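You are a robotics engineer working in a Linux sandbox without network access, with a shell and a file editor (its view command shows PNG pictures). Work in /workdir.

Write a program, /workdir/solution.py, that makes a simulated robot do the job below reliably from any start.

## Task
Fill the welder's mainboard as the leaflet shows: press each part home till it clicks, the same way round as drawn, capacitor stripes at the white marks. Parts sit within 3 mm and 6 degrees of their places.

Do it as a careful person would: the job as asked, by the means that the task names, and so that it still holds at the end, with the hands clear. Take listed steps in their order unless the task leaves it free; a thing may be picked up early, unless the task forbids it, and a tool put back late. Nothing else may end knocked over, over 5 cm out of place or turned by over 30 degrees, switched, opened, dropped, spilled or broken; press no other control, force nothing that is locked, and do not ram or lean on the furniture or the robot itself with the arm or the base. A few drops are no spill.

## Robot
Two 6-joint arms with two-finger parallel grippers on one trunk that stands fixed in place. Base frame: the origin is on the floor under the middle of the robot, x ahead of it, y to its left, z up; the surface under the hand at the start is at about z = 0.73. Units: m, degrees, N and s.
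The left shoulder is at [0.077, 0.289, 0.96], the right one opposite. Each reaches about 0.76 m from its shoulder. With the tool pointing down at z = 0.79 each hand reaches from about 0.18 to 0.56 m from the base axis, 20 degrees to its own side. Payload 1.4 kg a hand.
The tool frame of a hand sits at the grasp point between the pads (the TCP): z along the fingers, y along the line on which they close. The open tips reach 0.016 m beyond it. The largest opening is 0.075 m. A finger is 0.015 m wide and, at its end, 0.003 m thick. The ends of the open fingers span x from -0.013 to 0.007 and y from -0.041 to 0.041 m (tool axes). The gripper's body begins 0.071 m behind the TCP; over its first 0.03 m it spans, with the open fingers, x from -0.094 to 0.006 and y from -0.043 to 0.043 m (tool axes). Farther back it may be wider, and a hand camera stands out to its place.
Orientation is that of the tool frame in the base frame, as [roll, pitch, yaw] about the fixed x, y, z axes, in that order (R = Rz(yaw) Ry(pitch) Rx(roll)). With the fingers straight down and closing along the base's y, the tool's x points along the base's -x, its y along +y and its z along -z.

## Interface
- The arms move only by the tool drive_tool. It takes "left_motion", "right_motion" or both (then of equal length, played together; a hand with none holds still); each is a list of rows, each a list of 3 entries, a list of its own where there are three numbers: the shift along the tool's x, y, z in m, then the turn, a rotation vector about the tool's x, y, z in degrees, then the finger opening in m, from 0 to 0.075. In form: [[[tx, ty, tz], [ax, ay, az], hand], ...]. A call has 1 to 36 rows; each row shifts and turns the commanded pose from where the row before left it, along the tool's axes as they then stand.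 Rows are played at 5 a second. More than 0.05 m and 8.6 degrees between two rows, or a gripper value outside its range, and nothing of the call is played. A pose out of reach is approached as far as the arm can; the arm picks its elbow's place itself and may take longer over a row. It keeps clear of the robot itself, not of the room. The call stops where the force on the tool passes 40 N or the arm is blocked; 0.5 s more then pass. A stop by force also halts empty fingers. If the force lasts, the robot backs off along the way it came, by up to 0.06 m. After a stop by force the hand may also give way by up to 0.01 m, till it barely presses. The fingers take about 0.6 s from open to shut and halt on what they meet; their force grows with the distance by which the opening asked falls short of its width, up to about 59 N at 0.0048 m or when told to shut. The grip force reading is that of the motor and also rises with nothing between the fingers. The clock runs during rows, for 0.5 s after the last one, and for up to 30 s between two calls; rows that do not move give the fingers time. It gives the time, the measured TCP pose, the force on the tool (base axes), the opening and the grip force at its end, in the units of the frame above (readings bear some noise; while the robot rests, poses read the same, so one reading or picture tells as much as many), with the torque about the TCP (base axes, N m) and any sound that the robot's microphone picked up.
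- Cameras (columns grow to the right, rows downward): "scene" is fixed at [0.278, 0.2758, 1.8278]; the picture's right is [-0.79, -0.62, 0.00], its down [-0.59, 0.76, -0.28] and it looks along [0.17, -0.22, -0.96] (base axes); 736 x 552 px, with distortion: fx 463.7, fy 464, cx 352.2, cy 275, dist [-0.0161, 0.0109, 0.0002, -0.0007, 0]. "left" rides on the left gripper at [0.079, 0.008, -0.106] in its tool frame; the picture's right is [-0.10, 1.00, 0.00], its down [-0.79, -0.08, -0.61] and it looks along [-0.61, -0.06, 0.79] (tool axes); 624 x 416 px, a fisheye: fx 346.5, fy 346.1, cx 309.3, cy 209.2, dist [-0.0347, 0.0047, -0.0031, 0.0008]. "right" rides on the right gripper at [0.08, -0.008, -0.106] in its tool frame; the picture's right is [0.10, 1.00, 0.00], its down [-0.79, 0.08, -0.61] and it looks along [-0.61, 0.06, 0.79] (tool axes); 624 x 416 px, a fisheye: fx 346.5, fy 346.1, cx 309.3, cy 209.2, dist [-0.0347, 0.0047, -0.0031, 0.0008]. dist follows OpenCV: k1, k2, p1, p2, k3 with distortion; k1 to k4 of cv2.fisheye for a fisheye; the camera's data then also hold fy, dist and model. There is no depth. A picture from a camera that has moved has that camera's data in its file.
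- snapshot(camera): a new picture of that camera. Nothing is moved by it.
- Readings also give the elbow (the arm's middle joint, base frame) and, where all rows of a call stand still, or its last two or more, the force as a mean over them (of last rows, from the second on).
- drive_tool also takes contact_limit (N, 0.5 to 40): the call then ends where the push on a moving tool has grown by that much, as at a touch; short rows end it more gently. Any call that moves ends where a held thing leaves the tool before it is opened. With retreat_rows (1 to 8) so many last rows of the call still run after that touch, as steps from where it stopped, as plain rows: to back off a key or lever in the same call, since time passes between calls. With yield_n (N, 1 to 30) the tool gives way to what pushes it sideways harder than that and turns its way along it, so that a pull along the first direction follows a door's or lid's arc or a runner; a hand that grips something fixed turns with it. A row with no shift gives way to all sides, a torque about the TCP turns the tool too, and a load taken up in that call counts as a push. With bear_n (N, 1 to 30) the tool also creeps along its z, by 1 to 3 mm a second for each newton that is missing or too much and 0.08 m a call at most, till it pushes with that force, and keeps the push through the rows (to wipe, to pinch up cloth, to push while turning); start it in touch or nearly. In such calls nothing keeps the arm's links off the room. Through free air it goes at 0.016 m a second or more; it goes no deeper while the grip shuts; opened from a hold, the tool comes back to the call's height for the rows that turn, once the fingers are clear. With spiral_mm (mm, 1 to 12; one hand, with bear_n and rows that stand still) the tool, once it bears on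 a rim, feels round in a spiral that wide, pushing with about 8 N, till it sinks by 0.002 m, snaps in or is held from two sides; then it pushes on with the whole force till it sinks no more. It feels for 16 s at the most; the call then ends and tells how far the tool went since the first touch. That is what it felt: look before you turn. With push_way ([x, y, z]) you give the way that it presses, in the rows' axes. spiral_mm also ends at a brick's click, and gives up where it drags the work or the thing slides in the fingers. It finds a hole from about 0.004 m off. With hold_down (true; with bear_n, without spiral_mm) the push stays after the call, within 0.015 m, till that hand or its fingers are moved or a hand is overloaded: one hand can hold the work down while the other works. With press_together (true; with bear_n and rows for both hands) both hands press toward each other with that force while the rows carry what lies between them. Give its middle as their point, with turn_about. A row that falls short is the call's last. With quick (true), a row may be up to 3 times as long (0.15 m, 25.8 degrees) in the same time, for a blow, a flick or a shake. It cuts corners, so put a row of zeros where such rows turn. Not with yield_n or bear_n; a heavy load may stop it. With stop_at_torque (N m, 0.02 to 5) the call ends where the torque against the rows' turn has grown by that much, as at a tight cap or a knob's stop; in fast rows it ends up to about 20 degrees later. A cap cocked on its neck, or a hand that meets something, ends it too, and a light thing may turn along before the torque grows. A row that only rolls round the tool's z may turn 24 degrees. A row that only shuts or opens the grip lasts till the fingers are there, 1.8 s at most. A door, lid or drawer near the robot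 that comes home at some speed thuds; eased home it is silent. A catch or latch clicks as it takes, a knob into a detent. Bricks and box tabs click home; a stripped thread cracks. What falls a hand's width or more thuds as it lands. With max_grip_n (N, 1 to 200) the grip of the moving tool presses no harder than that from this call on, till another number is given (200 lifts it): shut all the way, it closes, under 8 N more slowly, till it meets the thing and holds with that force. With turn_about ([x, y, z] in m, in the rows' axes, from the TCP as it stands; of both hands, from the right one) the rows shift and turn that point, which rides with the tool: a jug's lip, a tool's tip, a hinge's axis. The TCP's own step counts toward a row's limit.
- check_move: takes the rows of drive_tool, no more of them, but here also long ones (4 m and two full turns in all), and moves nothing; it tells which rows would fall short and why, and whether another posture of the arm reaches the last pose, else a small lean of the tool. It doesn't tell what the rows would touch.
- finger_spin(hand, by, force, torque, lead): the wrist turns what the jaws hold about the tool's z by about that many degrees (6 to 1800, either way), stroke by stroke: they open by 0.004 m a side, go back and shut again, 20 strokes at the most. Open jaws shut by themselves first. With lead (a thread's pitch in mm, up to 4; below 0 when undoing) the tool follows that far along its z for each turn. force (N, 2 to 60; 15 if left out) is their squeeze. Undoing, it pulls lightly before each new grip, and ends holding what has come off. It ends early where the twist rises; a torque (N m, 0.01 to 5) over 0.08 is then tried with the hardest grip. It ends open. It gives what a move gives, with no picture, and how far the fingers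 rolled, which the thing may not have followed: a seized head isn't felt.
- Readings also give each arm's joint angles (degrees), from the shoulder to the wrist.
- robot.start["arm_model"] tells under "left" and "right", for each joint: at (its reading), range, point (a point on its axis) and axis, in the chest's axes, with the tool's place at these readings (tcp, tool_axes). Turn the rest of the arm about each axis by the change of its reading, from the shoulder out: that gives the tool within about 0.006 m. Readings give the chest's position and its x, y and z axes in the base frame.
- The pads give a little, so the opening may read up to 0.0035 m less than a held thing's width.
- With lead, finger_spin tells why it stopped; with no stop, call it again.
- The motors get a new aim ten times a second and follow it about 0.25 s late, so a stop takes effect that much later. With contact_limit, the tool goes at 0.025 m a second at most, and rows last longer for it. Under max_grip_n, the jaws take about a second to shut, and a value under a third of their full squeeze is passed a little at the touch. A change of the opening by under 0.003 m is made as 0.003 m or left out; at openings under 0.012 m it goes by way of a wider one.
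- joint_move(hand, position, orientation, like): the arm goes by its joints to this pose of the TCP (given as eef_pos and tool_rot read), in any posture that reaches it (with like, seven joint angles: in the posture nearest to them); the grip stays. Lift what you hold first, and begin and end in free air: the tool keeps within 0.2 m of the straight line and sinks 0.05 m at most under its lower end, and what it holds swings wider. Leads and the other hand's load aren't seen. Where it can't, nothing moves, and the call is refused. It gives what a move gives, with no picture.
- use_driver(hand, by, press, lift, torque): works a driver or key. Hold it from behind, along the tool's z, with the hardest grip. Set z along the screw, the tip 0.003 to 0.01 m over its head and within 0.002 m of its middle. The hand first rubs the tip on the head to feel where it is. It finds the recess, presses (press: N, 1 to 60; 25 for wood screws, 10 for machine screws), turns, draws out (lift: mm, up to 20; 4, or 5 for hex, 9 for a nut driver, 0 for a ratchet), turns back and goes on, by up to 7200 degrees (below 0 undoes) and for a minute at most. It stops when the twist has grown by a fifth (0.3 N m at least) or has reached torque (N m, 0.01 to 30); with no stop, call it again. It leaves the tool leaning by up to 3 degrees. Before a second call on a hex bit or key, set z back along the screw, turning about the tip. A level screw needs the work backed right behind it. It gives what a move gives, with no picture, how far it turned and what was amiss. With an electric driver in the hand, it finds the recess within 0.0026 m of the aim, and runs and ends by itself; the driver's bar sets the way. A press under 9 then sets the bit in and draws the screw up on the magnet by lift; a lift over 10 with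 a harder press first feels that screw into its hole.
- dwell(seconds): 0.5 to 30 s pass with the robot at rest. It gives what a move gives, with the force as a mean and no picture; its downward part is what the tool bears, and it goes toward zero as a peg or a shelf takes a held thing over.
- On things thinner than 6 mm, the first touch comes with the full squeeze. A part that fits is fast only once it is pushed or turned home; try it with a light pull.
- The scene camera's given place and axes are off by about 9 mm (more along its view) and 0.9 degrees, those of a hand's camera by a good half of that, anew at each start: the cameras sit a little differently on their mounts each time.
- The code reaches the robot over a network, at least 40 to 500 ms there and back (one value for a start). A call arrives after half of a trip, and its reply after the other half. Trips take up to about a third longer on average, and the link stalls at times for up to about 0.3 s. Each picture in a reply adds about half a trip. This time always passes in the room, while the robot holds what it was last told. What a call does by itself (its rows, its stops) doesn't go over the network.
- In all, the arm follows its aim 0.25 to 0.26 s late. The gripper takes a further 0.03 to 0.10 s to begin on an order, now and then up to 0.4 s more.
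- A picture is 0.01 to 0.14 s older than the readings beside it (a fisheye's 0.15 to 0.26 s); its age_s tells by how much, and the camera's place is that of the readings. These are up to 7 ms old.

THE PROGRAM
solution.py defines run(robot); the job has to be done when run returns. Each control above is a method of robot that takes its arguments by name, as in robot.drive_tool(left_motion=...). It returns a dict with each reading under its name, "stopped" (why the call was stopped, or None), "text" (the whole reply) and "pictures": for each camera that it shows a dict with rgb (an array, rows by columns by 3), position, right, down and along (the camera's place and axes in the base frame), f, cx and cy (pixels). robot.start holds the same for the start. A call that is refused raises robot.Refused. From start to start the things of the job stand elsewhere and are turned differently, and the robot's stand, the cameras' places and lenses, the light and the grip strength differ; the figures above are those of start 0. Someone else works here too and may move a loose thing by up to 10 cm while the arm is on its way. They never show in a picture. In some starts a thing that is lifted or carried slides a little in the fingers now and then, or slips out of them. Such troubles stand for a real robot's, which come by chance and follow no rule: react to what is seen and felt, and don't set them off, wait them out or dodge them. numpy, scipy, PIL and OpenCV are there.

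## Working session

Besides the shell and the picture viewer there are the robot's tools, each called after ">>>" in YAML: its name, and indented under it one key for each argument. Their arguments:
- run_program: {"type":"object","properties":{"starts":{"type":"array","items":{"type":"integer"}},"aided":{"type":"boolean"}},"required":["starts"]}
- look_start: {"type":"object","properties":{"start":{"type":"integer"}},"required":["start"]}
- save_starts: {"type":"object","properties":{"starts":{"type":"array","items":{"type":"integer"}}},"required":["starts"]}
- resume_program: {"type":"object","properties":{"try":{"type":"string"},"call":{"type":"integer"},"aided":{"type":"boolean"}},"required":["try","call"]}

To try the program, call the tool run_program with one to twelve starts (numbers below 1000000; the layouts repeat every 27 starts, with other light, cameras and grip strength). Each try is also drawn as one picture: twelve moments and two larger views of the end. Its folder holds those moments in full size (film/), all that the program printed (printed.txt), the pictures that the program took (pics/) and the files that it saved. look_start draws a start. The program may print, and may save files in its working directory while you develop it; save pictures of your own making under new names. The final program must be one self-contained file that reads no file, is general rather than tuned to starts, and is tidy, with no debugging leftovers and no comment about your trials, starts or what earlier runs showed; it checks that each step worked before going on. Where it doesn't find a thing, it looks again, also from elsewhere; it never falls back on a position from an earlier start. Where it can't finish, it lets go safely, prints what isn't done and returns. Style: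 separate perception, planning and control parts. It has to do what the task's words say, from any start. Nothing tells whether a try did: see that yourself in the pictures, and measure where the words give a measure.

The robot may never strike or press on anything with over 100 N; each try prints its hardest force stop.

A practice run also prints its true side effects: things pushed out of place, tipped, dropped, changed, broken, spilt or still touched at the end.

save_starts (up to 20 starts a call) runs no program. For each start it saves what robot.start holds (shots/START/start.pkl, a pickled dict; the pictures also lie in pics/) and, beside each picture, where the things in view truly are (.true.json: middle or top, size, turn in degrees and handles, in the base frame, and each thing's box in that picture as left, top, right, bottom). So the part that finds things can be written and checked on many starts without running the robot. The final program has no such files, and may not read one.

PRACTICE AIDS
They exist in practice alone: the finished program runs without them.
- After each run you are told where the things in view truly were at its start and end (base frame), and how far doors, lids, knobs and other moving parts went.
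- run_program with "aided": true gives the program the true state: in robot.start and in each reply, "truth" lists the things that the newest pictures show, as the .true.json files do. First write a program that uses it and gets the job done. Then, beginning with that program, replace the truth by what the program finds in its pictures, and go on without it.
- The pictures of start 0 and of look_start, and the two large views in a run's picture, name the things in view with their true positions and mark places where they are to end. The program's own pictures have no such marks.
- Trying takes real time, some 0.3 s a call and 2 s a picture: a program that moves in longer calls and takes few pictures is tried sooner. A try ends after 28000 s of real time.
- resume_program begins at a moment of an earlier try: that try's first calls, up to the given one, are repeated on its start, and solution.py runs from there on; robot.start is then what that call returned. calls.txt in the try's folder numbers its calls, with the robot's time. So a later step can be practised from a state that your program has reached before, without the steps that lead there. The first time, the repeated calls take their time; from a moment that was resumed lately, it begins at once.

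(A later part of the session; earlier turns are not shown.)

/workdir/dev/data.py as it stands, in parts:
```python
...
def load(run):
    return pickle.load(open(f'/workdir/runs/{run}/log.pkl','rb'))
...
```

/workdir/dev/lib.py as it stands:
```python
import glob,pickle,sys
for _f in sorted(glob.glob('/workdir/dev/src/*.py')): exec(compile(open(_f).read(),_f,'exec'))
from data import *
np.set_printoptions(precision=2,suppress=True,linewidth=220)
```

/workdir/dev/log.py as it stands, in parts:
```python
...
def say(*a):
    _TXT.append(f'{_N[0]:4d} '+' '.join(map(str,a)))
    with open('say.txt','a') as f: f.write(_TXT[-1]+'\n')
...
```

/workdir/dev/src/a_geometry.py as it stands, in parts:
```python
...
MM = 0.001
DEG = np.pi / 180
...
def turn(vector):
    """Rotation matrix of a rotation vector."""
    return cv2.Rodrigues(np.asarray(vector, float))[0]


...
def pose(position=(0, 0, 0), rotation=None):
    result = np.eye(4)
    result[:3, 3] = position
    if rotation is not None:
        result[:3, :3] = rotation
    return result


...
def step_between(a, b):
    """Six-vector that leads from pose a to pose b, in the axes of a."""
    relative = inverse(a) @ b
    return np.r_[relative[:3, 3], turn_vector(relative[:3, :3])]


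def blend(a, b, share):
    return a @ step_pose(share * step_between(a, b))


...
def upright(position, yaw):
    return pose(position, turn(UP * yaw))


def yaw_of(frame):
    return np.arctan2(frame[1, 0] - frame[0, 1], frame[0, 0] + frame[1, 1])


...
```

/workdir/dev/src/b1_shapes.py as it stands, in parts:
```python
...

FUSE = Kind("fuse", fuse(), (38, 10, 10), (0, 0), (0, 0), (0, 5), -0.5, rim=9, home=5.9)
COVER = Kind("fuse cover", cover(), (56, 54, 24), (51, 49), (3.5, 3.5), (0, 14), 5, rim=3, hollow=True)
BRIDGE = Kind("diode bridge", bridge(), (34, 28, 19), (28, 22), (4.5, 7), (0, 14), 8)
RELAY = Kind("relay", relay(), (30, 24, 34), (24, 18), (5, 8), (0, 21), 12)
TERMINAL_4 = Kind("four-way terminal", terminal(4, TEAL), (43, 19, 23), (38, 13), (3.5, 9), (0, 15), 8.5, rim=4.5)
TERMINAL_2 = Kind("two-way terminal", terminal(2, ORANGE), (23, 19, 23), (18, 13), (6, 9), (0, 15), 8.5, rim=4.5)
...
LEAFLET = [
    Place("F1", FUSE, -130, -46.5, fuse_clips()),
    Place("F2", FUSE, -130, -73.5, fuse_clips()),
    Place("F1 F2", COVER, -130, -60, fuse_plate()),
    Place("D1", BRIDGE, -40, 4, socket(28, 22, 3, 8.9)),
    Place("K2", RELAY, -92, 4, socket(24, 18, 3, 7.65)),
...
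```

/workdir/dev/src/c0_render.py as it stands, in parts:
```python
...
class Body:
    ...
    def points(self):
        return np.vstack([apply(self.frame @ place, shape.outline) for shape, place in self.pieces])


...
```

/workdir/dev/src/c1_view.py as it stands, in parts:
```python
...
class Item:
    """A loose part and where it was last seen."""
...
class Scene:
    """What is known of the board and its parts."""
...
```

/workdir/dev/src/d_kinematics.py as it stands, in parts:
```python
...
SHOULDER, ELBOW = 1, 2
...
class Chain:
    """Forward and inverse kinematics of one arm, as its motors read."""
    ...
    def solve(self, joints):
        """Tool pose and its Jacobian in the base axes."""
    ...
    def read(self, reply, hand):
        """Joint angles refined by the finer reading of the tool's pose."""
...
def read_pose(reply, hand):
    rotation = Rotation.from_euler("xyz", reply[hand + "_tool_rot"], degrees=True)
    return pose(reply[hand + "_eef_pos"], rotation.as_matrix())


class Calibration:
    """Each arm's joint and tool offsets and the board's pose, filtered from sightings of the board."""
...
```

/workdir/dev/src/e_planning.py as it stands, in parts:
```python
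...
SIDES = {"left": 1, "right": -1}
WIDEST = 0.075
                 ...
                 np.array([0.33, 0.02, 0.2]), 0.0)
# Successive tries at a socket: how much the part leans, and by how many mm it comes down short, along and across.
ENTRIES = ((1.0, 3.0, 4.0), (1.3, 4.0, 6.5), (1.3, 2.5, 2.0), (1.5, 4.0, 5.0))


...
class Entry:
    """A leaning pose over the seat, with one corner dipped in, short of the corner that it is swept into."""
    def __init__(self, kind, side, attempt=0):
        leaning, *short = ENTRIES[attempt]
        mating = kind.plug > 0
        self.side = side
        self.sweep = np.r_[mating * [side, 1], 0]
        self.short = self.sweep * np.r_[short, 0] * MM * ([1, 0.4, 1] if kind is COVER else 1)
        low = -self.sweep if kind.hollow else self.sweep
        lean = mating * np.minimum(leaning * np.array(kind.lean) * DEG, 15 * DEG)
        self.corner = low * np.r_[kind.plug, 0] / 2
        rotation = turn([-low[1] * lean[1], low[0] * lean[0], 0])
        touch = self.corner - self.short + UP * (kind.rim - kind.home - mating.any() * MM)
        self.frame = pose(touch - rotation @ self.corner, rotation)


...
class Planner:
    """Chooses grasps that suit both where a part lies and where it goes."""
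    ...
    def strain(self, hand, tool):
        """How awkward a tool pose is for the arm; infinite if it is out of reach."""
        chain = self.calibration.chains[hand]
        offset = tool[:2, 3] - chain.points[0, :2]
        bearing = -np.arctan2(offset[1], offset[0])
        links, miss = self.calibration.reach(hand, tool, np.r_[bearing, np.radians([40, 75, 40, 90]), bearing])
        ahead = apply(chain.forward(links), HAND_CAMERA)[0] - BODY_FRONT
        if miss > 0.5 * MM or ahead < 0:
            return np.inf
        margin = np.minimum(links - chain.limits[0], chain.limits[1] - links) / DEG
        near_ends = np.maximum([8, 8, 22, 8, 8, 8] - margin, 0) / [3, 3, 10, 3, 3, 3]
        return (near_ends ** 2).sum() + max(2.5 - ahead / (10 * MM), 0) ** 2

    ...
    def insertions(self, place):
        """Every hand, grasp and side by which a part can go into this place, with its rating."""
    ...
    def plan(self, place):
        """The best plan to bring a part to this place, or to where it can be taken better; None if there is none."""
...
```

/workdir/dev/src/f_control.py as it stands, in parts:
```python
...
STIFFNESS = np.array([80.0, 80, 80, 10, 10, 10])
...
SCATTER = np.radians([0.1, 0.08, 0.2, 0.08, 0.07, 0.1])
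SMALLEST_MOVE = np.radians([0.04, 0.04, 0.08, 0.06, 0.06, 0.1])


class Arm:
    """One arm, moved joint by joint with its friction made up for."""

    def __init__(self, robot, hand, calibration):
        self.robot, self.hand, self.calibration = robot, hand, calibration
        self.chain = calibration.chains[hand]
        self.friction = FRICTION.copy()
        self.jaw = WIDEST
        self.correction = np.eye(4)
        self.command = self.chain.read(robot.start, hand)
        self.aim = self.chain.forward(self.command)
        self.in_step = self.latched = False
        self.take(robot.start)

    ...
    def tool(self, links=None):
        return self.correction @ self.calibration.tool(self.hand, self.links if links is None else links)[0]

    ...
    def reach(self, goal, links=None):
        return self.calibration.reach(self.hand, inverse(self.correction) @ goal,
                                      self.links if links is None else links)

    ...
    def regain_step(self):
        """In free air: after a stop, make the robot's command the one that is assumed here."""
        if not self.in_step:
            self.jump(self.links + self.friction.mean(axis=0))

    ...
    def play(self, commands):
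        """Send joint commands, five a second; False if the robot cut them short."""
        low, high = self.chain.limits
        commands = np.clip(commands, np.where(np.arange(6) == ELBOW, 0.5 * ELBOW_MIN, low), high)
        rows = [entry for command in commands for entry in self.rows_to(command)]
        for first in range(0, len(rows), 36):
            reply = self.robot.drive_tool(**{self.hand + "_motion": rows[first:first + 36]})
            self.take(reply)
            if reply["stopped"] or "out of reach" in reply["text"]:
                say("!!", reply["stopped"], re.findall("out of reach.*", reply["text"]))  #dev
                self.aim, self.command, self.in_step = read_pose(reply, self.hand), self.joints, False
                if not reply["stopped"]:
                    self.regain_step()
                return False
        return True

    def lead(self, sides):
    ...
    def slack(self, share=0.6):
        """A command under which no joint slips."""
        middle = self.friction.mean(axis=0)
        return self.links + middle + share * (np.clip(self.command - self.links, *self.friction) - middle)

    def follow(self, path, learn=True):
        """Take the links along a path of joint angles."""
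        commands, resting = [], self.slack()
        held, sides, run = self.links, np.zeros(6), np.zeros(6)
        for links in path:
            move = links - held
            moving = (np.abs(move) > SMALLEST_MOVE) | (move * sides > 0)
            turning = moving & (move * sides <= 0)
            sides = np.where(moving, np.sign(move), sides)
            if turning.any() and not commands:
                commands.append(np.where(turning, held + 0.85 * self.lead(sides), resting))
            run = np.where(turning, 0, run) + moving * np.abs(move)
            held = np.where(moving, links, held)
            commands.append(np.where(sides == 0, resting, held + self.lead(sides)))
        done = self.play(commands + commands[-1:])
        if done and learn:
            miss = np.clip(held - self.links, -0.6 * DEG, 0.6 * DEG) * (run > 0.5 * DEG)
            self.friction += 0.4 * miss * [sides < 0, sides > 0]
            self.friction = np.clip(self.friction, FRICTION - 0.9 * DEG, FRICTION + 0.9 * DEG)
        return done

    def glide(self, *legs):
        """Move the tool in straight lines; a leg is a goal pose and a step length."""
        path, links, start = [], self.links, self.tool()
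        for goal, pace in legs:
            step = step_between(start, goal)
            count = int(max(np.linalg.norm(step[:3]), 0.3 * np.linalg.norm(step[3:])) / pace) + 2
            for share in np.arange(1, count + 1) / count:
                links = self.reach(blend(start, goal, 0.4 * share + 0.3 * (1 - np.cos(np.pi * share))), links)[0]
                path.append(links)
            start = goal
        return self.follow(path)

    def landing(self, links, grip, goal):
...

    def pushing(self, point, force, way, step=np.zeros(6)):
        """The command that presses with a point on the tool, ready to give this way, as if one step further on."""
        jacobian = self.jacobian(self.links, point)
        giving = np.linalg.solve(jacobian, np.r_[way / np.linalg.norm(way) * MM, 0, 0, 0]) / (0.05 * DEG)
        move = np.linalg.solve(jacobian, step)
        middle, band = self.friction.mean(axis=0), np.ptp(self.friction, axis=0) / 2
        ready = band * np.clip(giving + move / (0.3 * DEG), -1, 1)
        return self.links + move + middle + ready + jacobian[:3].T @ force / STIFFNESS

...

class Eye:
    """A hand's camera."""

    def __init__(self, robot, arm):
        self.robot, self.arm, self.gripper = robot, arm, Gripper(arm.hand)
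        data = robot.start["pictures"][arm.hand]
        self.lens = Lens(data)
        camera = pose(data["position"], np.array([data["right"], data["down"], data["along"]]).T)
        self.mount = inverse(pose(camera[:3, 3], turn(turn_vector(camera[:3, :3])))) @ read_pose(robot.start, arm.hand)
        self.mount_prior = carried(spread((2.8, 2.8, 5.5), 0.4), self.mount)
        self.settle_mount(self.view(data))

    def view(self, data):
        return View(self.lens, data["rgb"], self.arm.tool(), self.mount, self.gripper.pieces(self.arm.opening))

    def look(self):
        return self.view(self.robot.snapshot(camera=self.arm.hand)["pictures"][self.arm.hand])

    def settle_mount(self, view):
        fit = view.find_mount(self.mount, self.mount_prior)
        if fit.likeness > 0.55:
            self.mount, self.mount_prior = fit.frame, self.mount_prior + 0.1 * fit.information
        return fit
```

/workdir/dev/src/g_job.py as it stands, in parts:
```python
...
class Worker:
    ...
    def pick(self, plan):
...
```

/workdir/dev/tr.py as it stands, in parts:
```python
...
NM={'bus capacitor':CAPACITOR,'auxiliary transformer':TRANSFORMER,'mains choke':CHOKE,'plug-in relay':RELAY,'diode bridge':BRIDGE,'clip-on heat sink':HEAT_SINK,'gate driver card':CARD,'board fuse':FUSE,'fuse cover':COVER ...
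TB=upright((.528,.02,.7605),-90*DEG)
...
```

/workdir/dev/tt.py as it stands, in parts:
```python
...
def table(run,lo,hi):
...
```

```bash
cd /workdir; cut -c1-420 runs/014_start0/say.txt
```

```text
  11 touch 24.9 F [-0.3, -0.1, 0.8] z 768.2 lead [-0.1  0.7  0.1  1.2 -0.5 -0.1] None []
  12 F13 26.5 F [3.1, 3.2, 12.0] z 766.2 lead [-0.1  5.3  1.6  4.1 -1.6  0. ] None []
  13 F19 28.1 F [-1.8, -1.1, 20.2] z 764.2 lead [-0.   8.4  3.   5.8 -2.4 -0. ] None []
  14 bear5 29.7 F [1.8, 3.4, 27.4] z 762.0 lead [-0.1 10.5 -1.9  9.1 -2.4 -0. ] None []
  15 bear15 31.4 F [1.2, 1.3, 4.0] z 768.3 lead [-0.  12.  -3.8 11.3 -2.6 -0.1] stopped in row 6 (right hand): the arm was blocked (hand on something outside); the commanded pose is now the measured one ['stops so far: 1', 'stopped in row 6 (right hand): the arm was blocked (hand on something outside); the commanded pose is now the measured one']
  16 dwell 32.5 F [0.4, 1.4, 1.7] z 768.7 lead [-0.1 12.  -3.8 11.2 -2.7 -0.2] None ['stops so far: 1']
  20 !! stopped in row 11 (right hand): the force on the tool passed its limit at 40 N (the readings are from after the stop); the commanded pose is now the measured one []
  22 touch 42.9 F [4.2, 5.3, 4.8] z 767.8 lead [-0.1  1.1  0.7  0.6 -0.5  0. ] None ['stops so far: 2, the hardest at 40 N']
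  23 bear hold 49.5 F [-5.4, -2.9, 25.4] z 764.4 lead [-0.2  4.6 -7.3  6.3 -0.6  0.6] None ['stops so far: 2, the hardest at 40 N']
  24 bear hold 53.1 F [2.1, 2.2, 4.4] z 768.2 lead [-0.3  4.8 -6.9  5.9 -0.7  1. ] stopped in row 15 (right hand): the arm was blocked (hand on something outside); the commanded pose is now the measured one ['stops so far: 3, the hardest at 40 N', 'stopped in row 15 (right hand): the arm was blocked (hand on something outside); the commanded pose is now the measured one']
  25 dwell 54.2 F [2.3, 3.2, 1.3] z 768.7 lead [-0.3  4.9 -6.9  5.9 -0.6  1. ] None ['stops so far: 3, the hardest at 40 N']
  32 touch 65.8 F [3.0, 2.8, 4.7] z 767.8 lead [-0.1  1.7  0.7  0.8 -0.6  0. ] None ['stops so far: 3, the hardest at 40 N']
  33 spiral 83.2 F [3.8, 5.8, 12.4] z 766.8 lead [-0.1  2.6 -1.5  2.4 -0.6  0.4] None ['the right tool went since the first touch: [-0.0001, 0.0, 0.0]', 'stops so far: 3, the hardest at 40 N']
  39 touch 93.7 F [6.0, 4.7, 2.1] z 767.8 lead [-0.1  0.9  0.   1.3 -0.5 -0. ] None ['stops so far: 3, the hardest at 40 N']
  40 F19 95.8 F [-4.8, -5.8, 16.8] z 764.5 lead [-0.   6.7  4.   4.9 -2.3  0.1] None ['stops so far: 3, the hardest at 40 N']
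  41 pulse 25 1 96.6 F [-3.8, -2.8, 24.2] z 762.2 lead [-0.1  9.2  5.9  6.  -3.2 -0. ] None ['stops so far: 3, the hardest at 40 N']
  42 back 97.6 F [3.9, 4.0, 17.2] z 764.4 lead [ 0.   7.   3.6  5.  -2.3  0.1] None ['stops so far: 3, the hardest at 40 N']
  47 touch 108.5 F [-0.1, 0.4, 3.7] z 767.8 lead [-0.   1.7 -0.1  1.2 -0.5 -0. ] None ['stops so far: 3, the hardest at 40 N']
  48 F19 110.5 F [2.1, 1.8, 17.8] z 764.3 lead [-0.2  7.3  3.8  4.5 -2.5  0.1] None ['stops so far: 3, the hardest at 40 N']
  49 pulse 25 2 111.7 F [0.5, -0.6, 24.3] z 761.1 lead [-0.1 10.3  4.5  6.2 -3.4  0. ] None ['stops so far: 3, the hardest at 40 N']
  50 back 112.7 F [1.6, 1.6, 18.1] z 764.5 lead [-0.2  7.3  3.9  4.5 -2.5  0.1] None ['stops so far: 3, the hardest at 40 N']
  55 touch 123.7 F [-0.5, -0.3, 3.9] z 767.5 lead [-0.   0.9  1.7  0.1 -0.5  0. ] None ['stops so far: 3, the hardest at 40 N']
  56 F19 125.8 F [0.9, 1.3, 16.8] z 764.8 lead [-0.   7.4  2.3  5.1 -2.3  0. ] None ['stops so far: 3, the hardest at 40 N']
  57 !! stopped in row 2 (right hand): the arm was blocked (hand on something outside); the commanded pose is now the measured one []
  57 pulse 31 1 127.1 F [3.4, 2.7, 3.3] z 763.5 lead [0. 0. 0. 0. 0. 0.] stopped in row 2 (right hand): the arm was blocked (hand on something outside); the commanded pose is now the measured one ['stops so far: 4, the hardest at 40 N', 'stopped in row 2 (right hand): the arm was blocked (hand on something outside); the commanded pose is now the measured one']
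  63 touch 138.3 F [5.1, 4.6, 4.4] z 767.8 lead [ 0.   1.5 -0.2  0.8 -0.5  0. ] None ['stops so far: 4, the hardest at 40 N']
  64 F19 140.3 F [3.2, 2.8, 18.5] z 764.6 lead [-0.1  7.7  2.5  4.6 -2.5  0.1] None ['stops so far: 4, the hardest at 40 N']
  65 !! stopped in row 3 (right hand): the arm was blocked (hand on something outside); the commanded pose is now the measured one []
  65 pulse 31 2 141.6 F [-3.7, -2.3, 3.3] z 762.4 lead [0. 0. 0. 0. 0. 0.] stopped in row 3 (right hand): the arm was blocked (hand on something outside); the commanded pose is now the measured one ['stops so far: 5, the hardest at 40 N', 'stopped in row 3 (right hand): the arm was blocked (hand on something outside); the commanded pose is now the measured one']
  71 touch 152.6 F [3.7, 3.6, 3.7] z 767.6 lead [-0.   0.8  0.5  0.3 -0.5  0. ] None ['stops so far: 5, the hardest at 40 N']
  72 F19 154.6 F [-1.3, -1.0, 16.2] z 764.8 lead [-0.2  7.3  1.8  4.6 -2.4  0.1] None ['stops so far: 5, the hardest at 40 N']
  73 !! stopped in row 4 (right hand): the arm was blocked (hand on something outside); the commanded pose is now the measured one []
  73 pulse 31 3 156.0 F [-1.0, -1.7, 2.5] z 763.9 lead [0. 0. 0. 0. 0. 0.] stopped in row 4 (right hand): the arm was blocked (hand on something outside); the commanded pose is now the measured one ['stops so far: 6, the hardest at 40 N', 'stopped in row 4 (right hand): the arm was blocked (hand on something outside); the commanded pose is now the measured one']
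  79 touch 167.1 F [0.0, -1.2, 2.7] z 767.4 lead [ 0.   0.4  1.8 -0.1 -0.5 -0.1] None ['stops so far: 6, the hardest at 40 N']
  80 F19 169.1 F [-2.9, -3.5, 14.6] z 764.8 lead [-0.1  6.8  2.4  5.  -2.4  0.1] None ['stops so far: 6, the hardest at 40 N']
  81 !! stopped in row 3 (right hand): the arm was blocked (hand on something outside); the commanded pose is now the measured one []
  81 pulse 36 1 170.5 F [-1.3, -0.3, 2.0] z 760.3 lead [0. 0. 0. 0. 0. 0.] stopped in row 3 (right hand): the arm was blocked (hand on something outside); the commanded pose is now the measured one ['stops so far: 7, the hardest at 40 N', 'stopped in row 3 (right hand): the arm was blocked (hand on something outside); the commanded pose is now the measured one']
  87 touch 182.4 F [-4.2, -2.7, 9.9] z 765.1 lead [-0.   3.7  1.   0.2 -0.4  0. ] None ['stops so far: 7, the hardest at 40 N']
  88 F13 184.1 F [-5.9, -3.4, 18.4] z 763.2 lead [-0.   6.8  2.7  2.9 -1.2  0.1] None ['stops so far: 7, the hardest at 40 N']
  89 F19 185.7 F [-4.2, -2.2, 24.6] z 762.2 lead [-0.1  9.   3.9  4.4 -1.9  0.1] None ['stops so far: 7, the hardest at 40 N']
  90 bear5 187.3 F [1.0, 0.2, 29.1] z 756.3 lead [-0.1  8.5  3.5  4.7 -2.   0. ] None ['stops so far: 7, the hardest at 40 N']
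  91 bear15 190.0 F [-1.5, -1.0, 6.0] z 765.6 lead [-0.1  9.4  3.7  5.2 -2.2  0. ] stopped in row 11 (right hand): the arm was blocked (hand on something outside); the commanded pose is now the measured one ['stops so far: 8, the hardest at 40 N', 'stopped in row 11 (right hand): the arm was blocked (hand on something outside); the commanded pose is now the measured one']
  92 dwell 191.1 F [-0.7, 0.5, 2.9] z 766.4 lead [-0.1  9.5  3.7  5.2 -2.2  0. ] None ['stops so far: 8, the hardest at 40 N']
  98 touch 201.2 F [-1.5, -1.2, 9.6] z 765.0 lead [-0.   3.7  0.9  0.2 -0.4  0.1] None ['stops so far: 8, the hardest at 40 N']
  99 bear hold 207.8 F [-6.8, -2.9, 31.3] z 761.2 lead [-0.   3.4  0.5  0.8 -0.4  0.4] None ['stops so far: 8, the hardest at 40 N']
 100 bear hold 212.4 F [-7.9, -3.1, 31.4] z 758.9 lead [-0.1  3.1  0.5  1.  -0.5  0.4] None ['stops so far: 8, the hardest at 40 N']
 101 dwell 213.5 F [-8.6, -5.1, 31.1] z 758.7 lead [-0.1  3.1  0.5  0.9 -0.6  0.4] None ['stops so far: 8, the hardest at 40 N']
 107 touch 223.6 F [-1.6, -1.1, 9.0] z 765.2 lead [-0.   3.4  1.2 -0.1 -0.4  0. ] None ['stops so far: 8, the hardest at 40 N']
 108 spiral 240.4 F [-2.2, -0.4, 10.6] z 765.1 lead [-0.   3.4  1.2 -0.  -0.4  0.3] None ['the right tool went since the first touch: [0.0, 0.0, 0.0]', 'stops so far: 8, the hardest at 40 N']
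 114 touch 250.4 F [-1.3, -0.7, 9.8] z 765.3 lead [-0.1  3.3  1.2  0.3 -0.4  0. ] None ['stops so far: 8, the hardest at 40 N']
 115 F19 252.5 F [-2.5, -1.9, 24.1] z 761.6 lead [ 0.   8.5  3.9  4.8 -1.8  0. ] None ['stops so far: 8, the hardest at 40 N']
 116 pulse 25 1 253.3 F [-0.7, 0.0, 28.4] z 755.2 lead [-0.1 10.1  5.3  6.5 -2.6  0.1] None ['stops so far: 8, the hardest at 40 N']
 117 back 254.3 F [-1.5, -0.6, 24.2] z 761.1 lead [ 0.   8.5  3.9  4.9 -1.8  0. ] None ['stops so far: 8, the hardest at 40 N']
 122 touch 265.0 F [1.0, 0.3, 10.2] z 765.3 lead [-0.   3.2  1.3  0.4 -0.5  0. ] None ['stops so far: 8, the hardest at 40 N']
 123 F19 267.0 F [-2.5, -2.4, 24.1] z 761.8 lead [-0.1  8.3  4.3  4.9 -1.9  0.1] None ['stops so far: 8, the hardest at 40 N']
 124 pulse 25 2 268.1 F [-1.1, -1.2, 29.5] z 755.2 lead [-0.1 10.   5.3  6.7 -2.5  0.1] None ['stops so far: 8, the hardest at 40 N']
 125 back 269.1 F [-2.8, -0.3, 25.3] z 760.9 lead [-0.1  8.3  4.1  4.9 -1.9  0.1] None ['stops so far: 8, the hardest at 40 N']
 130 touch 279.8 F [-6.8, -5.5, 9.0] z 765.2 lead [-0.   3.1  1.4  0.3 -0.4  0. ] None ['stops so far: 8, the hardest at 40 N']
 131 F19 281.8 F [-0.9, 0.2, 22.2] z 760.9 lead [ 0.   8.3  4.   5.  -1.9  0.1] None ['stops so far: 8, the hardest at 40 N']
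 132 !! stopped in row 2 (right hand): the arm was blocked (hand on something outside); the commanded pose is now the measured one []
 132 pulse 31 1 283.1 F [-1.2, -0.9, 3.1] z 765.4 lead [0. 0. 0. 0. 0. 0.] stopped in row 2 (right hand): the arm was blocked (hand on something outside); the commanded pose is now the measured one ['stops so far: 9, the hardest at 40 N', 'stopped in row 2 (right hand): the arm was blocked (hand on something outside); the commanded pose is now the measured one']
 139 touch 295.3 F [1.7, 2.4, 9.3] z 765.3 lead [-0.1  3.   1.6  0.2 -0.4  0. ] None ['stops so far: 9, the hardest at 40 N']
 140 F19 297.3 F [-0.5, -0.1, 22.3] z 761.2 lead [-0.1  8.1  4.4  4.6 -1.9  0.1] None ['stops so far: 9, the hardest at 40 N']
 141 !! stopped in row 3 (right hand): the arm was blocked (hand on something outside); the commanded pose is now the measured one []
 141 pulse 31 2 298.6 F [-0.4, 0.1, 3.3] z 765.2 lead [0. 0. 0. 0. 0. 0.] stopped in row 3 (right hand): the arm was blocked (hand on something outside); the commanded pose is now the measured one ['stops so far: 10, the hardest at 40 N', 'stopped in row 3 (right hand): the arm was blocked (hand on something outside); the commanded pose is now the measured one']
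 147 touch 309.4 F [2.4, 2.5, 10.6] z 765.2 lead [-0.   3.   1.8  0.1 -0.4  0.1] None ['stops so far: 10, the hardest at 40 N']
 148 F19 311.4 F [-3.0, -0.6, 23.3] z 761.9 lead [-0.1  8.1  4.7  4.4 -1.9  0. ] None ['stops so far: 10, the hardest at 40 N']
 149 !! stopped in row 4 (right hand): the arm was blocked (hand on something outside); the commanded pose is now the measured one []
 149 pulse 31 3 312.7 F [-1.0, 0.5, 2.9] z 765.2 lead [0. 0. 0. 0. 0. 0.] stopped in row 4 (right hand): the arm was blocked (hand on something outside); the commanded pose is now the measured one ['stops so far: 11, the hardest at 40 N', 'stopped in row 4 (right hand): the arm was blocked (hand on something outside); the commanded pose is now the measured one']
 155 touch 323.7 F [1.6, 1.5, 10.9] z 765.4 lead [-0.1  3.   1.7  0.2 -0.4  0. ] None ['stops so far: 11, the hardest at 40 N']
 156 F19 325.7 F [-1.0, -0.6, 23.3] z 761.1 lead [ 0.2  8.1  4.5  4.7 -1.8  0.1] None ['stops so far: 11, the hardest at 40 N']
 157 !! stopped in row 2 (right hand): the arm was blocked (hand on something outside); the commanded pose is now the measured one []
 157 pulse 36 1 327.0 F [-1.4, -2.5, 5.3] z 765.5 lead [0. 0. 0. 0. 0. 0.] stopped in row 2 (right hand): the arm was blocked (hand on something outside); the commanded pose is now the measured one ['stops so far: 12, the hardest at 40 N', 'stopped in row 2 (right hand): the arm was blocked (hand on something outside); the commanded pose is now the measured one']
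```

```bash
cd /workdir/dev; cp -r src src_013
python3 - <<'E'
import re
def sub(f,a,b,n=1):
    s=open(f).read(); assert s.count(a)>=1,(f,a); open(f,'w').write(s.replace(a,b) if n==0 else s.replace(a,b,n))
f='src/f_control.py'
sub(f,'''SMALLEST_MOVE = np.radians([0.04, 0.04, 0.08, 0.06, 0.06, 0.1])
''','''SMALLEST_MOVE = np.radians([0.04, 0.04, 0.08, 0.06, 0.06, 0.1])
# With a larger lead on the shoulder, the robot takes the arm to be blocked.
LARGEST_LEAD = 10 * DEG


class Halted(Exception):
    """The robot has cut a move short."""
''')
sub(f,'''        self.correction = np.eye(4)
        self.command =''','''        self.correction = np.eye(4)
        self.push = np.zeros(3)
        self.sounds = []
        self.command =''')
sub(f,'''        self.in_step = self.latched = False
''','''        self.in_step = False
''')
sub(f,'''        for sound in re.findall(r"\\b(snap|click|pop)", reply.get("text", "").partition("heard:")[2]):
            self.latched = sound != "pop"
''','''        self.sounds += re.findall(r"\\b(snap|pop)", reply.get("text", "").partition("heard:")[2])
        if "heard:" in reply.get("text", ""):  #dev
            say("heard", reply["text"].partition("heard:")[2].split("\\n")[0])  #dev
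''')
sub(f,'''        """Send joint commands, five a second; False if the robot cut them short."""''','''        """Send joint commands, five a second."""''')
sub(f,'''                say("!!", reply["stopped"], re.findall("out of reach.*", reply["text"]))  #dev
                self.aim, self.command, self.in_step = read_pose(reply, self.hand), self.joints, False
                if not reply["stopped"]:
                    self.regain_step()
                return False
        return True
''','''                say("!!", reply["stopped"], re.findall("out of reach.*", reply["text"]))  #dev
                self.in_step, self.push = False, np.zeros(3)
                if reply["stopped"]:
                    self.aim, self.command = read_pose(reply, self.hand), self.joints
                raise Halted
''')
sub(f,'''    def follow(self, path, learn=True):
        """Take the links along a path of joint angles."""''','''    def follow(self, path, least=SMALLEST_MOVE, learn=True):
        """Take the links along a path of joint angles; a joint doesn't turn back for less than the least move."""''')
sub(f,"(np.abs(move) > SMALLEST_MOVE)","(np.abs(move) > least)")
sub(f,'''        done = self.play(commands + commands[-1:])
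        if done and learn:
''','''        self.push = np.zeros(3)
        self.play(commands + commands[-1:])
        if learn and self.in_step:
''')
sub(f,'''FRICTION + 0.9 * DEG)
        return done
''','''FRICTION + 0.9 * DEG)
''')
sub(f,'''    def glide(self, *legs):
        """Move the tool in straight lines; a leg is a goal pose and a step length."""
        path, links, start = [], self.links, self.tool()
        for goal, pace in legs:
            step = step_between(start, goal)
            count = int(max(np.linalg.norm(step[:3]), 0.3 * np.linalg.norm(step[3:])) / pace) + 2
            for share in np.arange(1, count + 1) / count:
                links = self.reach(blend(start, goal, 0.4 * share + 0.3 * (1 - np.cos(np.pi * share))), links)[0]
                path.append(links)
            start = goal
        return self.follow(path)
''','''    def line(self, links, goal, shares):
        """The joints at these shares of the straight way to a goal."""
        start, path = self.tool(links), []
        for share in shares:
            links = self.reach(blend(start, goal, share), links)[0]
            path.append(links)
        return path

    def glide(self, *legs):
        """Move the tool in straight lines; a leg is a goal pose and a step length."""
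        path = [self.links]
        for goal, pace in legs:
            step = step_between(self.tool(path[-1]), goal)
            count = int(max(np.linalg.norm(step[:3]), 0.3 * np.linalg.norm(step[3:])) / pace) + 2
            shares = np.arange(1, count + 1) / count
            path += self.line(path[-1], goal, 0.4 * shares + 0.3 * (1 - np.cos(np.pi * shares)))
        self.follow(path[1:], 2 * SMALLEST_MOVE)
''')
s=open(f).read()
a=s.index("    def pushing("); b=s.index("class Eye:")
s=s[:a]+'''    def bear(self, point, force, way, goal=None, rows=5):
        """Press with a point that rides with the tool, ready to give this way, while the tool goes to a goal."""
        shares = np.linspace(0, 1, rows + 1)
        path = [self.links] * len(shares) if goal is None else self.line(self.links, goal, shares)
        jacobians = [self.jacobian(links, point) for links in path]
        giving = np.linalg.solve(jacobians[-1], np.r_[way / np.linalg.norm(way) * MM, 0, 0, 0]) / (0.05 * DEG)
        middle, band = self.friction.mean(axis=0), np.ptp(self.friction, axis=0) / 2
        ready = band * np.clip(giving + (path[-1] - self.links) / (0.3 * DEG), -1, 1)
        commands = [links + middle + ready + jacobian[:3].T @ push / STIFFNESS
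                    for links, jacobian, push in zip(path, jacobians, np.linspace(self.push, force, len(shares)))]
        self.push = force
        self.play([commands[0] - 0.15 * ready] + commands[1:] + commands[-1:])

    def strength(self, point):
        """The largest downward force that the arm keeps up with a point that rides with the tool."""
        lever = abs(self.jacobian(self.links, point)[2, SHOULDER])
        return (LARGEST_LEAD - self.friction[1, SHOULDER]) * STIFFNESS[SHOULDER] / lever

    def relax(self):
        """Slowly take all push off the tool."""
        rows = 2 + int(np.linalg.norm(self.push) / 4)
        self.push = np.zeros(3)
        self.play(np.linspace(self.command, self.links + self.friction.mean(axis=0), rows + 1)[1:])

    def set_jaw(self, opening):
        self.jaw = min(opening, WIDEST)
        self.play([self.slack(0.85)] * 2)


'''+s[b:]
open(f,'w').write(s)

f='src/b1_shapes.py'
sub(f,"(0, 5), -0.5, rim=9","(0, 5), 1, rim=9")
sub(f,"(4.5, 7), (0, 14), 8)","(4.5, 7), (0, 14), 9.5)")
sub(f,"(0, 15), 8.5, rim=4.5","(0, 15), 10.5, rim=4.5",0)

f='src/e_planning.py'
sub(f,'''# Successive tries at a socket: how much the part leans, and by how many mm it comes down short, along and across.
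ENTRIES = ((1.0, 3.0, 4.0), (1.3, 4.0, 6.5), (1.3, 2.5, 2.0), (1.5, 4.0, 5.0))
''','''# Successive tries at a socket: by how many mm the part comes down short, along and across.
ENTRIES = ((3.5, 5.0), (4.5, 7.5), (2.5, 2.5))
# The arm is unsteady when its elbow is straighter than this.
ELBOW_SAFE = 38 * DEG
''')
sub(f,'''        leaning, *short = ENTRIES[attempt]
''','')
sub(f,"np.r_[short, 0] * MM","np.r_[ENTRIES[attempt], 0] * MM")
sub(f,"mating * np.minimum(leaning * np.array(kind.lean) * DEG, 15 * DEG)","mating * np.array(kind.lean) * DEG")
sub(f,"if miss > 0.5 * MM or ahead < 0:","if miss > 0.5 * MM or ahead < 0 or links[ELBOW] < ELBOW_SAFE:")
sub(f,"np.maximum([8, 8, 22, 8, 8, 8] - margin, 0) / [3, 3, 10, 3, 3, 3]","np.maximum([8, 8, 32, 8, 8, 8] - margin, 0) / [3, 3, 7, 3, 3, 3]")
E
cat > pl4.py <<'E'
from lib import *
st=pickle.load(open('../shots/0/start.pkl','rb')); C=Calibration({h:Chain(st,h) for h in SIDES}); sc=Scene(); sc.board=upright((.528,.02,.7605),-90*DEG)
P=Planner(C,sc)
def q(h,T):
    ch=C.chains[h]; o=T[:2,3]-ch.points[0,:2]; b=-np.arctan2(o[1],o[0]); return C.reach(h,T,np.r_[b,np.radians([40,75,40,90]),b])[0]
for pl in LEAFLET:
    I=sorted(P.insertions(pl),key=lambda o:o[3].cost); goal=sc.board@pl.seat; out=[]
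    for h in SIDES:
        J=[o for o in I if o[0]==h]
        for hand,g,side,d in J[:3]:
            a=q(hand,goal@g.tool); b=q(hand,goal@Entry(pl.kind,side).frame@g.tool)
            out.append(f"{hand[0]}{g.tilt/DEG:.0f} c{d.cost:.1f} q{a[2]/DEG:.0f}/{b[2]/DEG:.0f} g{d.gap*1e3:.1f}")
        out.append(f"({sorted({round(o[1].tilt/DEG) for o in J})})")
    print(pl.label,' | '.join(out)); sc.filled.append(pl)
E
export OMP_NUM_THREADS=1; python3 pl4.py
```

```text
F1 l10 c0.0 q80/80 g4.0 | l5 c0.0 q71/71 g4.0 | l15 c0.2 q88/88 g4.0 | ([-5, 0, 5, 10, 15, 20, 25, 30, 35, 40, 45]) | ([])
F2 l10 c0.0 q90/89 g4.0 | l15 c0.2 q97/97 g4.0 | l5 c0.7 q82/82 g3.3 | ([-5, 0, 5, 10, 15, 20, 25, 30, 35, 40, 45]) | ([])
F1 F2 l20 c0.0 q99/102 g4.0 | l15 c0.1 q92/95 g4.0 | l25 c0.1 q106/108 g4.0 | ([-5, 0, 5, 10, 15, 20, 25, 30, 35, 40, 45]) | ([])
D1 l25 c0.1 q71/61 g4.0 | l30 c0.5 q79/71 g4.0 | l20 c0.7 q60/49 g4.0 | ([20, 25, 30, 35, 40, 45]) | r40 c2.2 q61/54 g4.0 | r45 c3.2 q69/64 g4.0 | r35 c4.8 q50/41 g4.0 | ([35, 40, 45])
K2 l20 c0.0 q71/59 g4.0 | l25 c0.1 q80/69 g4.0 | l30 c0.5 q88/78 g4.0 | ([15, 20, 25, 30, 35, 40, 45]) | ([])
K1 l20 c0.0 q79/66 g4.0 | l25 c0.1 q87/76 g4.0 | l15 c0.2 q69/54 g4.0 | ([15, 20, 25, 30, 35, 40, 45]) | ([])
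X1 l25 c0.1 q67/56 g4.0 | l30 c0.5 q74/65 g4.0 | l35 c1.1 q81/73 g4.0 | ([20, 25, 30, 35, 40, 45]) | r20 c0.0 q86/69 g4.0 | r15 c0.1 q78/60 g4.0 | r25 c0.1 q93/78 g4.0 | ([5, 10, 15, 20, 25, 30, 35, 40, 45])
X2 ([]) | r20 c0.0 q98/81 g4.0 | r15 c0.1 q91/73 g4.0 | r25 c0.1 q104/89 g4.0 | ([0, 5, 10, 15, 20, 25, 30, 35, 40, 45])
C5 l20 c0.0 q88/75 g4.0 | l15 c0.1 q81/67 g4.0 | l25 c0.1 q95/83 g4.0 | ([5, 10, 15, 20, 25, 30, 35, 40, 45]) | r35 c1.2 q68/56 g4.0 | r40 c2.0 q75/65 g4.0 | r30 c2.1 q60/45 g4.0 | ([30, 35, 40, 45])
C6 l20 c0.0 q75/61 g4.0 | l25 c0.1 q82/70 g4.0 | l30 c0.5 q89/78 g4.0 | ([15, 20, 25, 30, 35, 40, 45]) | r25 c0.1 q73/59 g4.0 | r30 c0.5 q80/60 g4.0 | r20 c0.8 q64/48 g4.0 | ([20, 25, 30, 35, 40, 45])
Q1 l30 c0.5 q65/79 g4.0 | l25 c0.6 q54/71 g4.0 | l35 c1.1 q73/86 g4.0 | ([25, 30, 35, 40, 45]) | r30 c0.6 q59/89 g4.0 | r35 c1.1 q68/94 g4.0 | r40 c2.0 q76/99 g4.0 | ([30, 35, 40, 45])
Q2 l35 c1.3 q57/71 g4.0 | l40 c2.0 q66/78 g4.0 | l45 c3.2 q74/84 g4.0 | ([35, 40, 45]) | r25 c0.1 q64/93 g4.0 | r30 c0.5 q73/99 g4.0 | r20 c0.6 q53/86 g4.0 | ([20, 25, 30, 35, 40, 45])
G1 ([]) | r25 c0.3 q72/53 g4.0 | r30 c0.5 q81/60 g4.0 | r35 c1.1 q88/71 g4.0 | ([25, 30, 35, 40, 45])
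G2 ([]) | r20 c0.0 q79/58 g4.0 | r25 c0.1 q87/68 g4.0 | r30 c0.5 q94/77 g4.0 | ([15, 20, 25, 30, 35, 40, 45])
L1 ([]) | r35 c1.1 q73/57 g4.0 | r40 c2.0 q81/63 g4.0 | r30 c2.7 q64/42 g4.0 | ([30, 35, 40, 45])
T1 ([]) | r35 c1.5 q60/52 g4.0 | r40 c2.0 q70/57 g4.0 | ([35, 40])
C4 l40 c3.1 q63/50 g4.0 | l40 c3.2 q61/47 g4.0 | l40 c4.5 q60/46 g4.0 | ([40]) | r40 c6.4 q59/45 g2.7 | r40 c8.6 q62/49 g2.2 | r45 c9.6 q69/59 g2.0 | ([40, 45])
C3 l35 c1.8 q64/50 g4.0 | l40 c2.0 q69/57 g4.0 | l35 c2.1 q64/51 g4.0 | ([35, 40]) | ([])
C2 l35 c1.1 q71/59 g4.0 | l35 c1.3 q74/62 g4.0 | l30 c1.4 q64/49 g4.0 | ([30, 35, 40, 45]) | ([])
C1 l30 c0.5 q70/57 g4.0 | l30 c0.7 q71/59 g4.0 | l30 c1.1 q70/57 g4.0 | ([25, 30, 35, 40, 45]) | ([])
```

```bash
cd /workdir/dev; python3 - <<'E'
def sub(f,a,b,n=1):
    s=open(f).read(); assert s.count(a)>=1,(f,a); open(f,'w').write(s.replace(a,b) if n==0 else s.replace(a,b,n))
f='src/f_control.py'
sub(f,'''                self.in_step, self.push = False, np.zeros(3)
                if reply["stopped"]:
                    self.aim, self.command = read_pose(reply, self.hand), self.joints
''','''                self.aim, self.command, self.push = read_pose(reply, self.hand), self.joints, np.zeros(3)
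                self.in_step = False
                if not reply["stopped"]:
                    self.regain_step()
''')
E
cat > pl5.py <<'E'
# planner on the true layouts (16 things) or surveyed ones
from lib import *
import time,json
from multiprocessing import Pool
from tr import NM,TB
def scene(s):
    sc=Scene(); sc.board=TB; seen={}
    for f in glob.glob(f'../shots/{s}/pics/*.true.json'):
        d=json.load(open(f)); d=d if isinstance(d,list) else d['things']
        for t in d:
            if t['name'] in NM: seen[tuple(t['centre'])]=t
    sc.loose=[Item(NM[t['name']],upright((*t['centre'][:2],sc.table()),t['yaw']*DEG)) for t in seen.values()]
    return sc
def one(s):
    st=pickle.load(open(f'../shots/{s}/start.pkl','rb')); sc=scene(s); n=len(sc.loose)
    P=Planner(Calibration({h:Chain(st,h) for h in SIDES}),sc); o=[]; t=time.time()
    for pl in LEAFLET:
        if not any(i.kind is pl.kind for i in sc.loose): sc.filled.append(pl); continue
        for k in range(3):
            p=P.plan(pl)
            if p is None: o.append(f'{pl.label}:NONE {[(i.frame[:2,3],round(yaw_of(i.frame)/DEG)) for i in sc.loose if i.kind is pl.kind]}'); break
            if p.cost>6 or not p.place: o.append(f'{pl.label}:{p.hand[0]}{p.grasp.tilt/DEG:.0f} c{p.pick.cost:.0f}+{p.drop.cost:.0f} g{p.pick.gap*1e3:.0f}'+('' if p.place else f' DETOUR{p.item.frame[:2,3]}{p.spot[:2,3]} h{yaw_of(p.grasp.tool@pose(rotation=turn([0,np.pi,0])))/DEG:.0f}'))
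            if p.place: sc.loose.remove(p.item); break
            p.item.frame=p.spot
        sc.filled.append(pl)
    return f"{s} n{n} {round(time.time()-t)}s "+'|'.join(o)
if __name__=='__main__':
  with Pool(2) as p: print('\n'.join(p.map(one,list(map(int,sys.argv[1:])) or range(20))))
E
ls ../shots/0/pics; head -c 600 ../shots/0/pics/*scene.true.json; export OMP_NUM_THREADS=1; time python3 pl5.py
```

```text
000_left.json
000_left.png
000_left.true.json
000_right.json
000_right.png
000_right.true.json
000_scene.json
000_scene.png
000_scene.true.json
{"time_s": 0.0, "things": [{"name": "bus capacitor", "centre": [0.546, 0.264, 0.755], "size": [0.035, 0.035, 0.05], "yaw": -77.0, "tilt": 0, "foot_top_z": [0.73, 0.78], "box": [250, 320, 269, 338]}, {"name": "bus capacitor", "centre": [0.67, 0.212, 0.755], "size": [0.035, 0.035, 0.05], "yaw": -53.0, "tilt": 0, "foot_top_z": [0.73, 0.78], "box": [224, 270, 244, 289]}, {"name": "bus capacitor", "centre": [0.564, 0.36, 0.755], "size": [0.035, 0.035, 0.05], "yaw": -100.0, "tilt": 0, "foot_top_z": [0.73, 0.78], "box": [215, 347, 236, 365]}, {"name": "bus capacitor", "centre": [0.558, 0.471, 0.755],0 n16 9s F2:l0 c1+0 g9 DETOUR[0.44 0.24][0.44 0.28] h180|L1:r35 c5+1 g3
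1 n16 10s Q2:r10 c2+0 g8 DETOUR[ 0.53 -0.19][ 0.36 -0.08] h90
2 n16 10s K1:l50 c7+0 g4 DETOUR[0.41 0.16][0.36 0.16] h90
3 n16 9s D1:l0 c0+0 g9 DETOUR[0.31 0.38][0.36 0.16] h90
4 n16 8s 
5 n16 9s T1:r45 c3+1 g9 DETOUR[ 0.65 -0.25][ 0.56 -0.24] h180
6 n16 9s 
7 n16 9s G2:r15 c8+1 g3
8 n16 8s 
9 n16 10s K1:l40 c8+2 g4 DETOUR[0.4  0.18][0.36 0.16] h90|T1:r40 c3+0 g5 DETOUR[ 0.62 -0.2 ][ 0.56 -0.24] h180
10 n16 10s K1:l50 c8+0 g4 DETOUR[0.41 0.17][0.48 0.28] h90
11 n16 9s F2:l0 c1+0 g6 DETOUR[0.48 0.24][0.48 0.28] h180
12 n16 9s Q2:r25 c8+0 g3|T1:r30 c12+0 g3 DETOUR[ 0.63 -0.2 ][ 0.56 -0.24] h90
13 n16 8s F2:l0 c2+5 g9
14 n16 9s T1:r30 c2+0 g6 DETOUR[ 0.6 -0.2][ 0.56 -0.24] h180
15 n16 8s 
16 n16 10s Q2:l40 c5+1 g4 DETOUR[ 0.4 -0.1][ 0.36 -0.08] h90
17 n16 10s D1:l0 c0+0 g9 DETOUR[0.31 0.38][0.36 0.16] h90
18 n16 10s Q2:r20 c2+0 g6 DETOUR[ 0.52 -0.19][ 0.48 -0.24] h0
19 n16 9s D1:l0 c0+0 g9 DETOUR[0.3  0.27][0.36 0.16] h90
real	1m37.706s
user	2m59.941s
sys	0m0.169s
```

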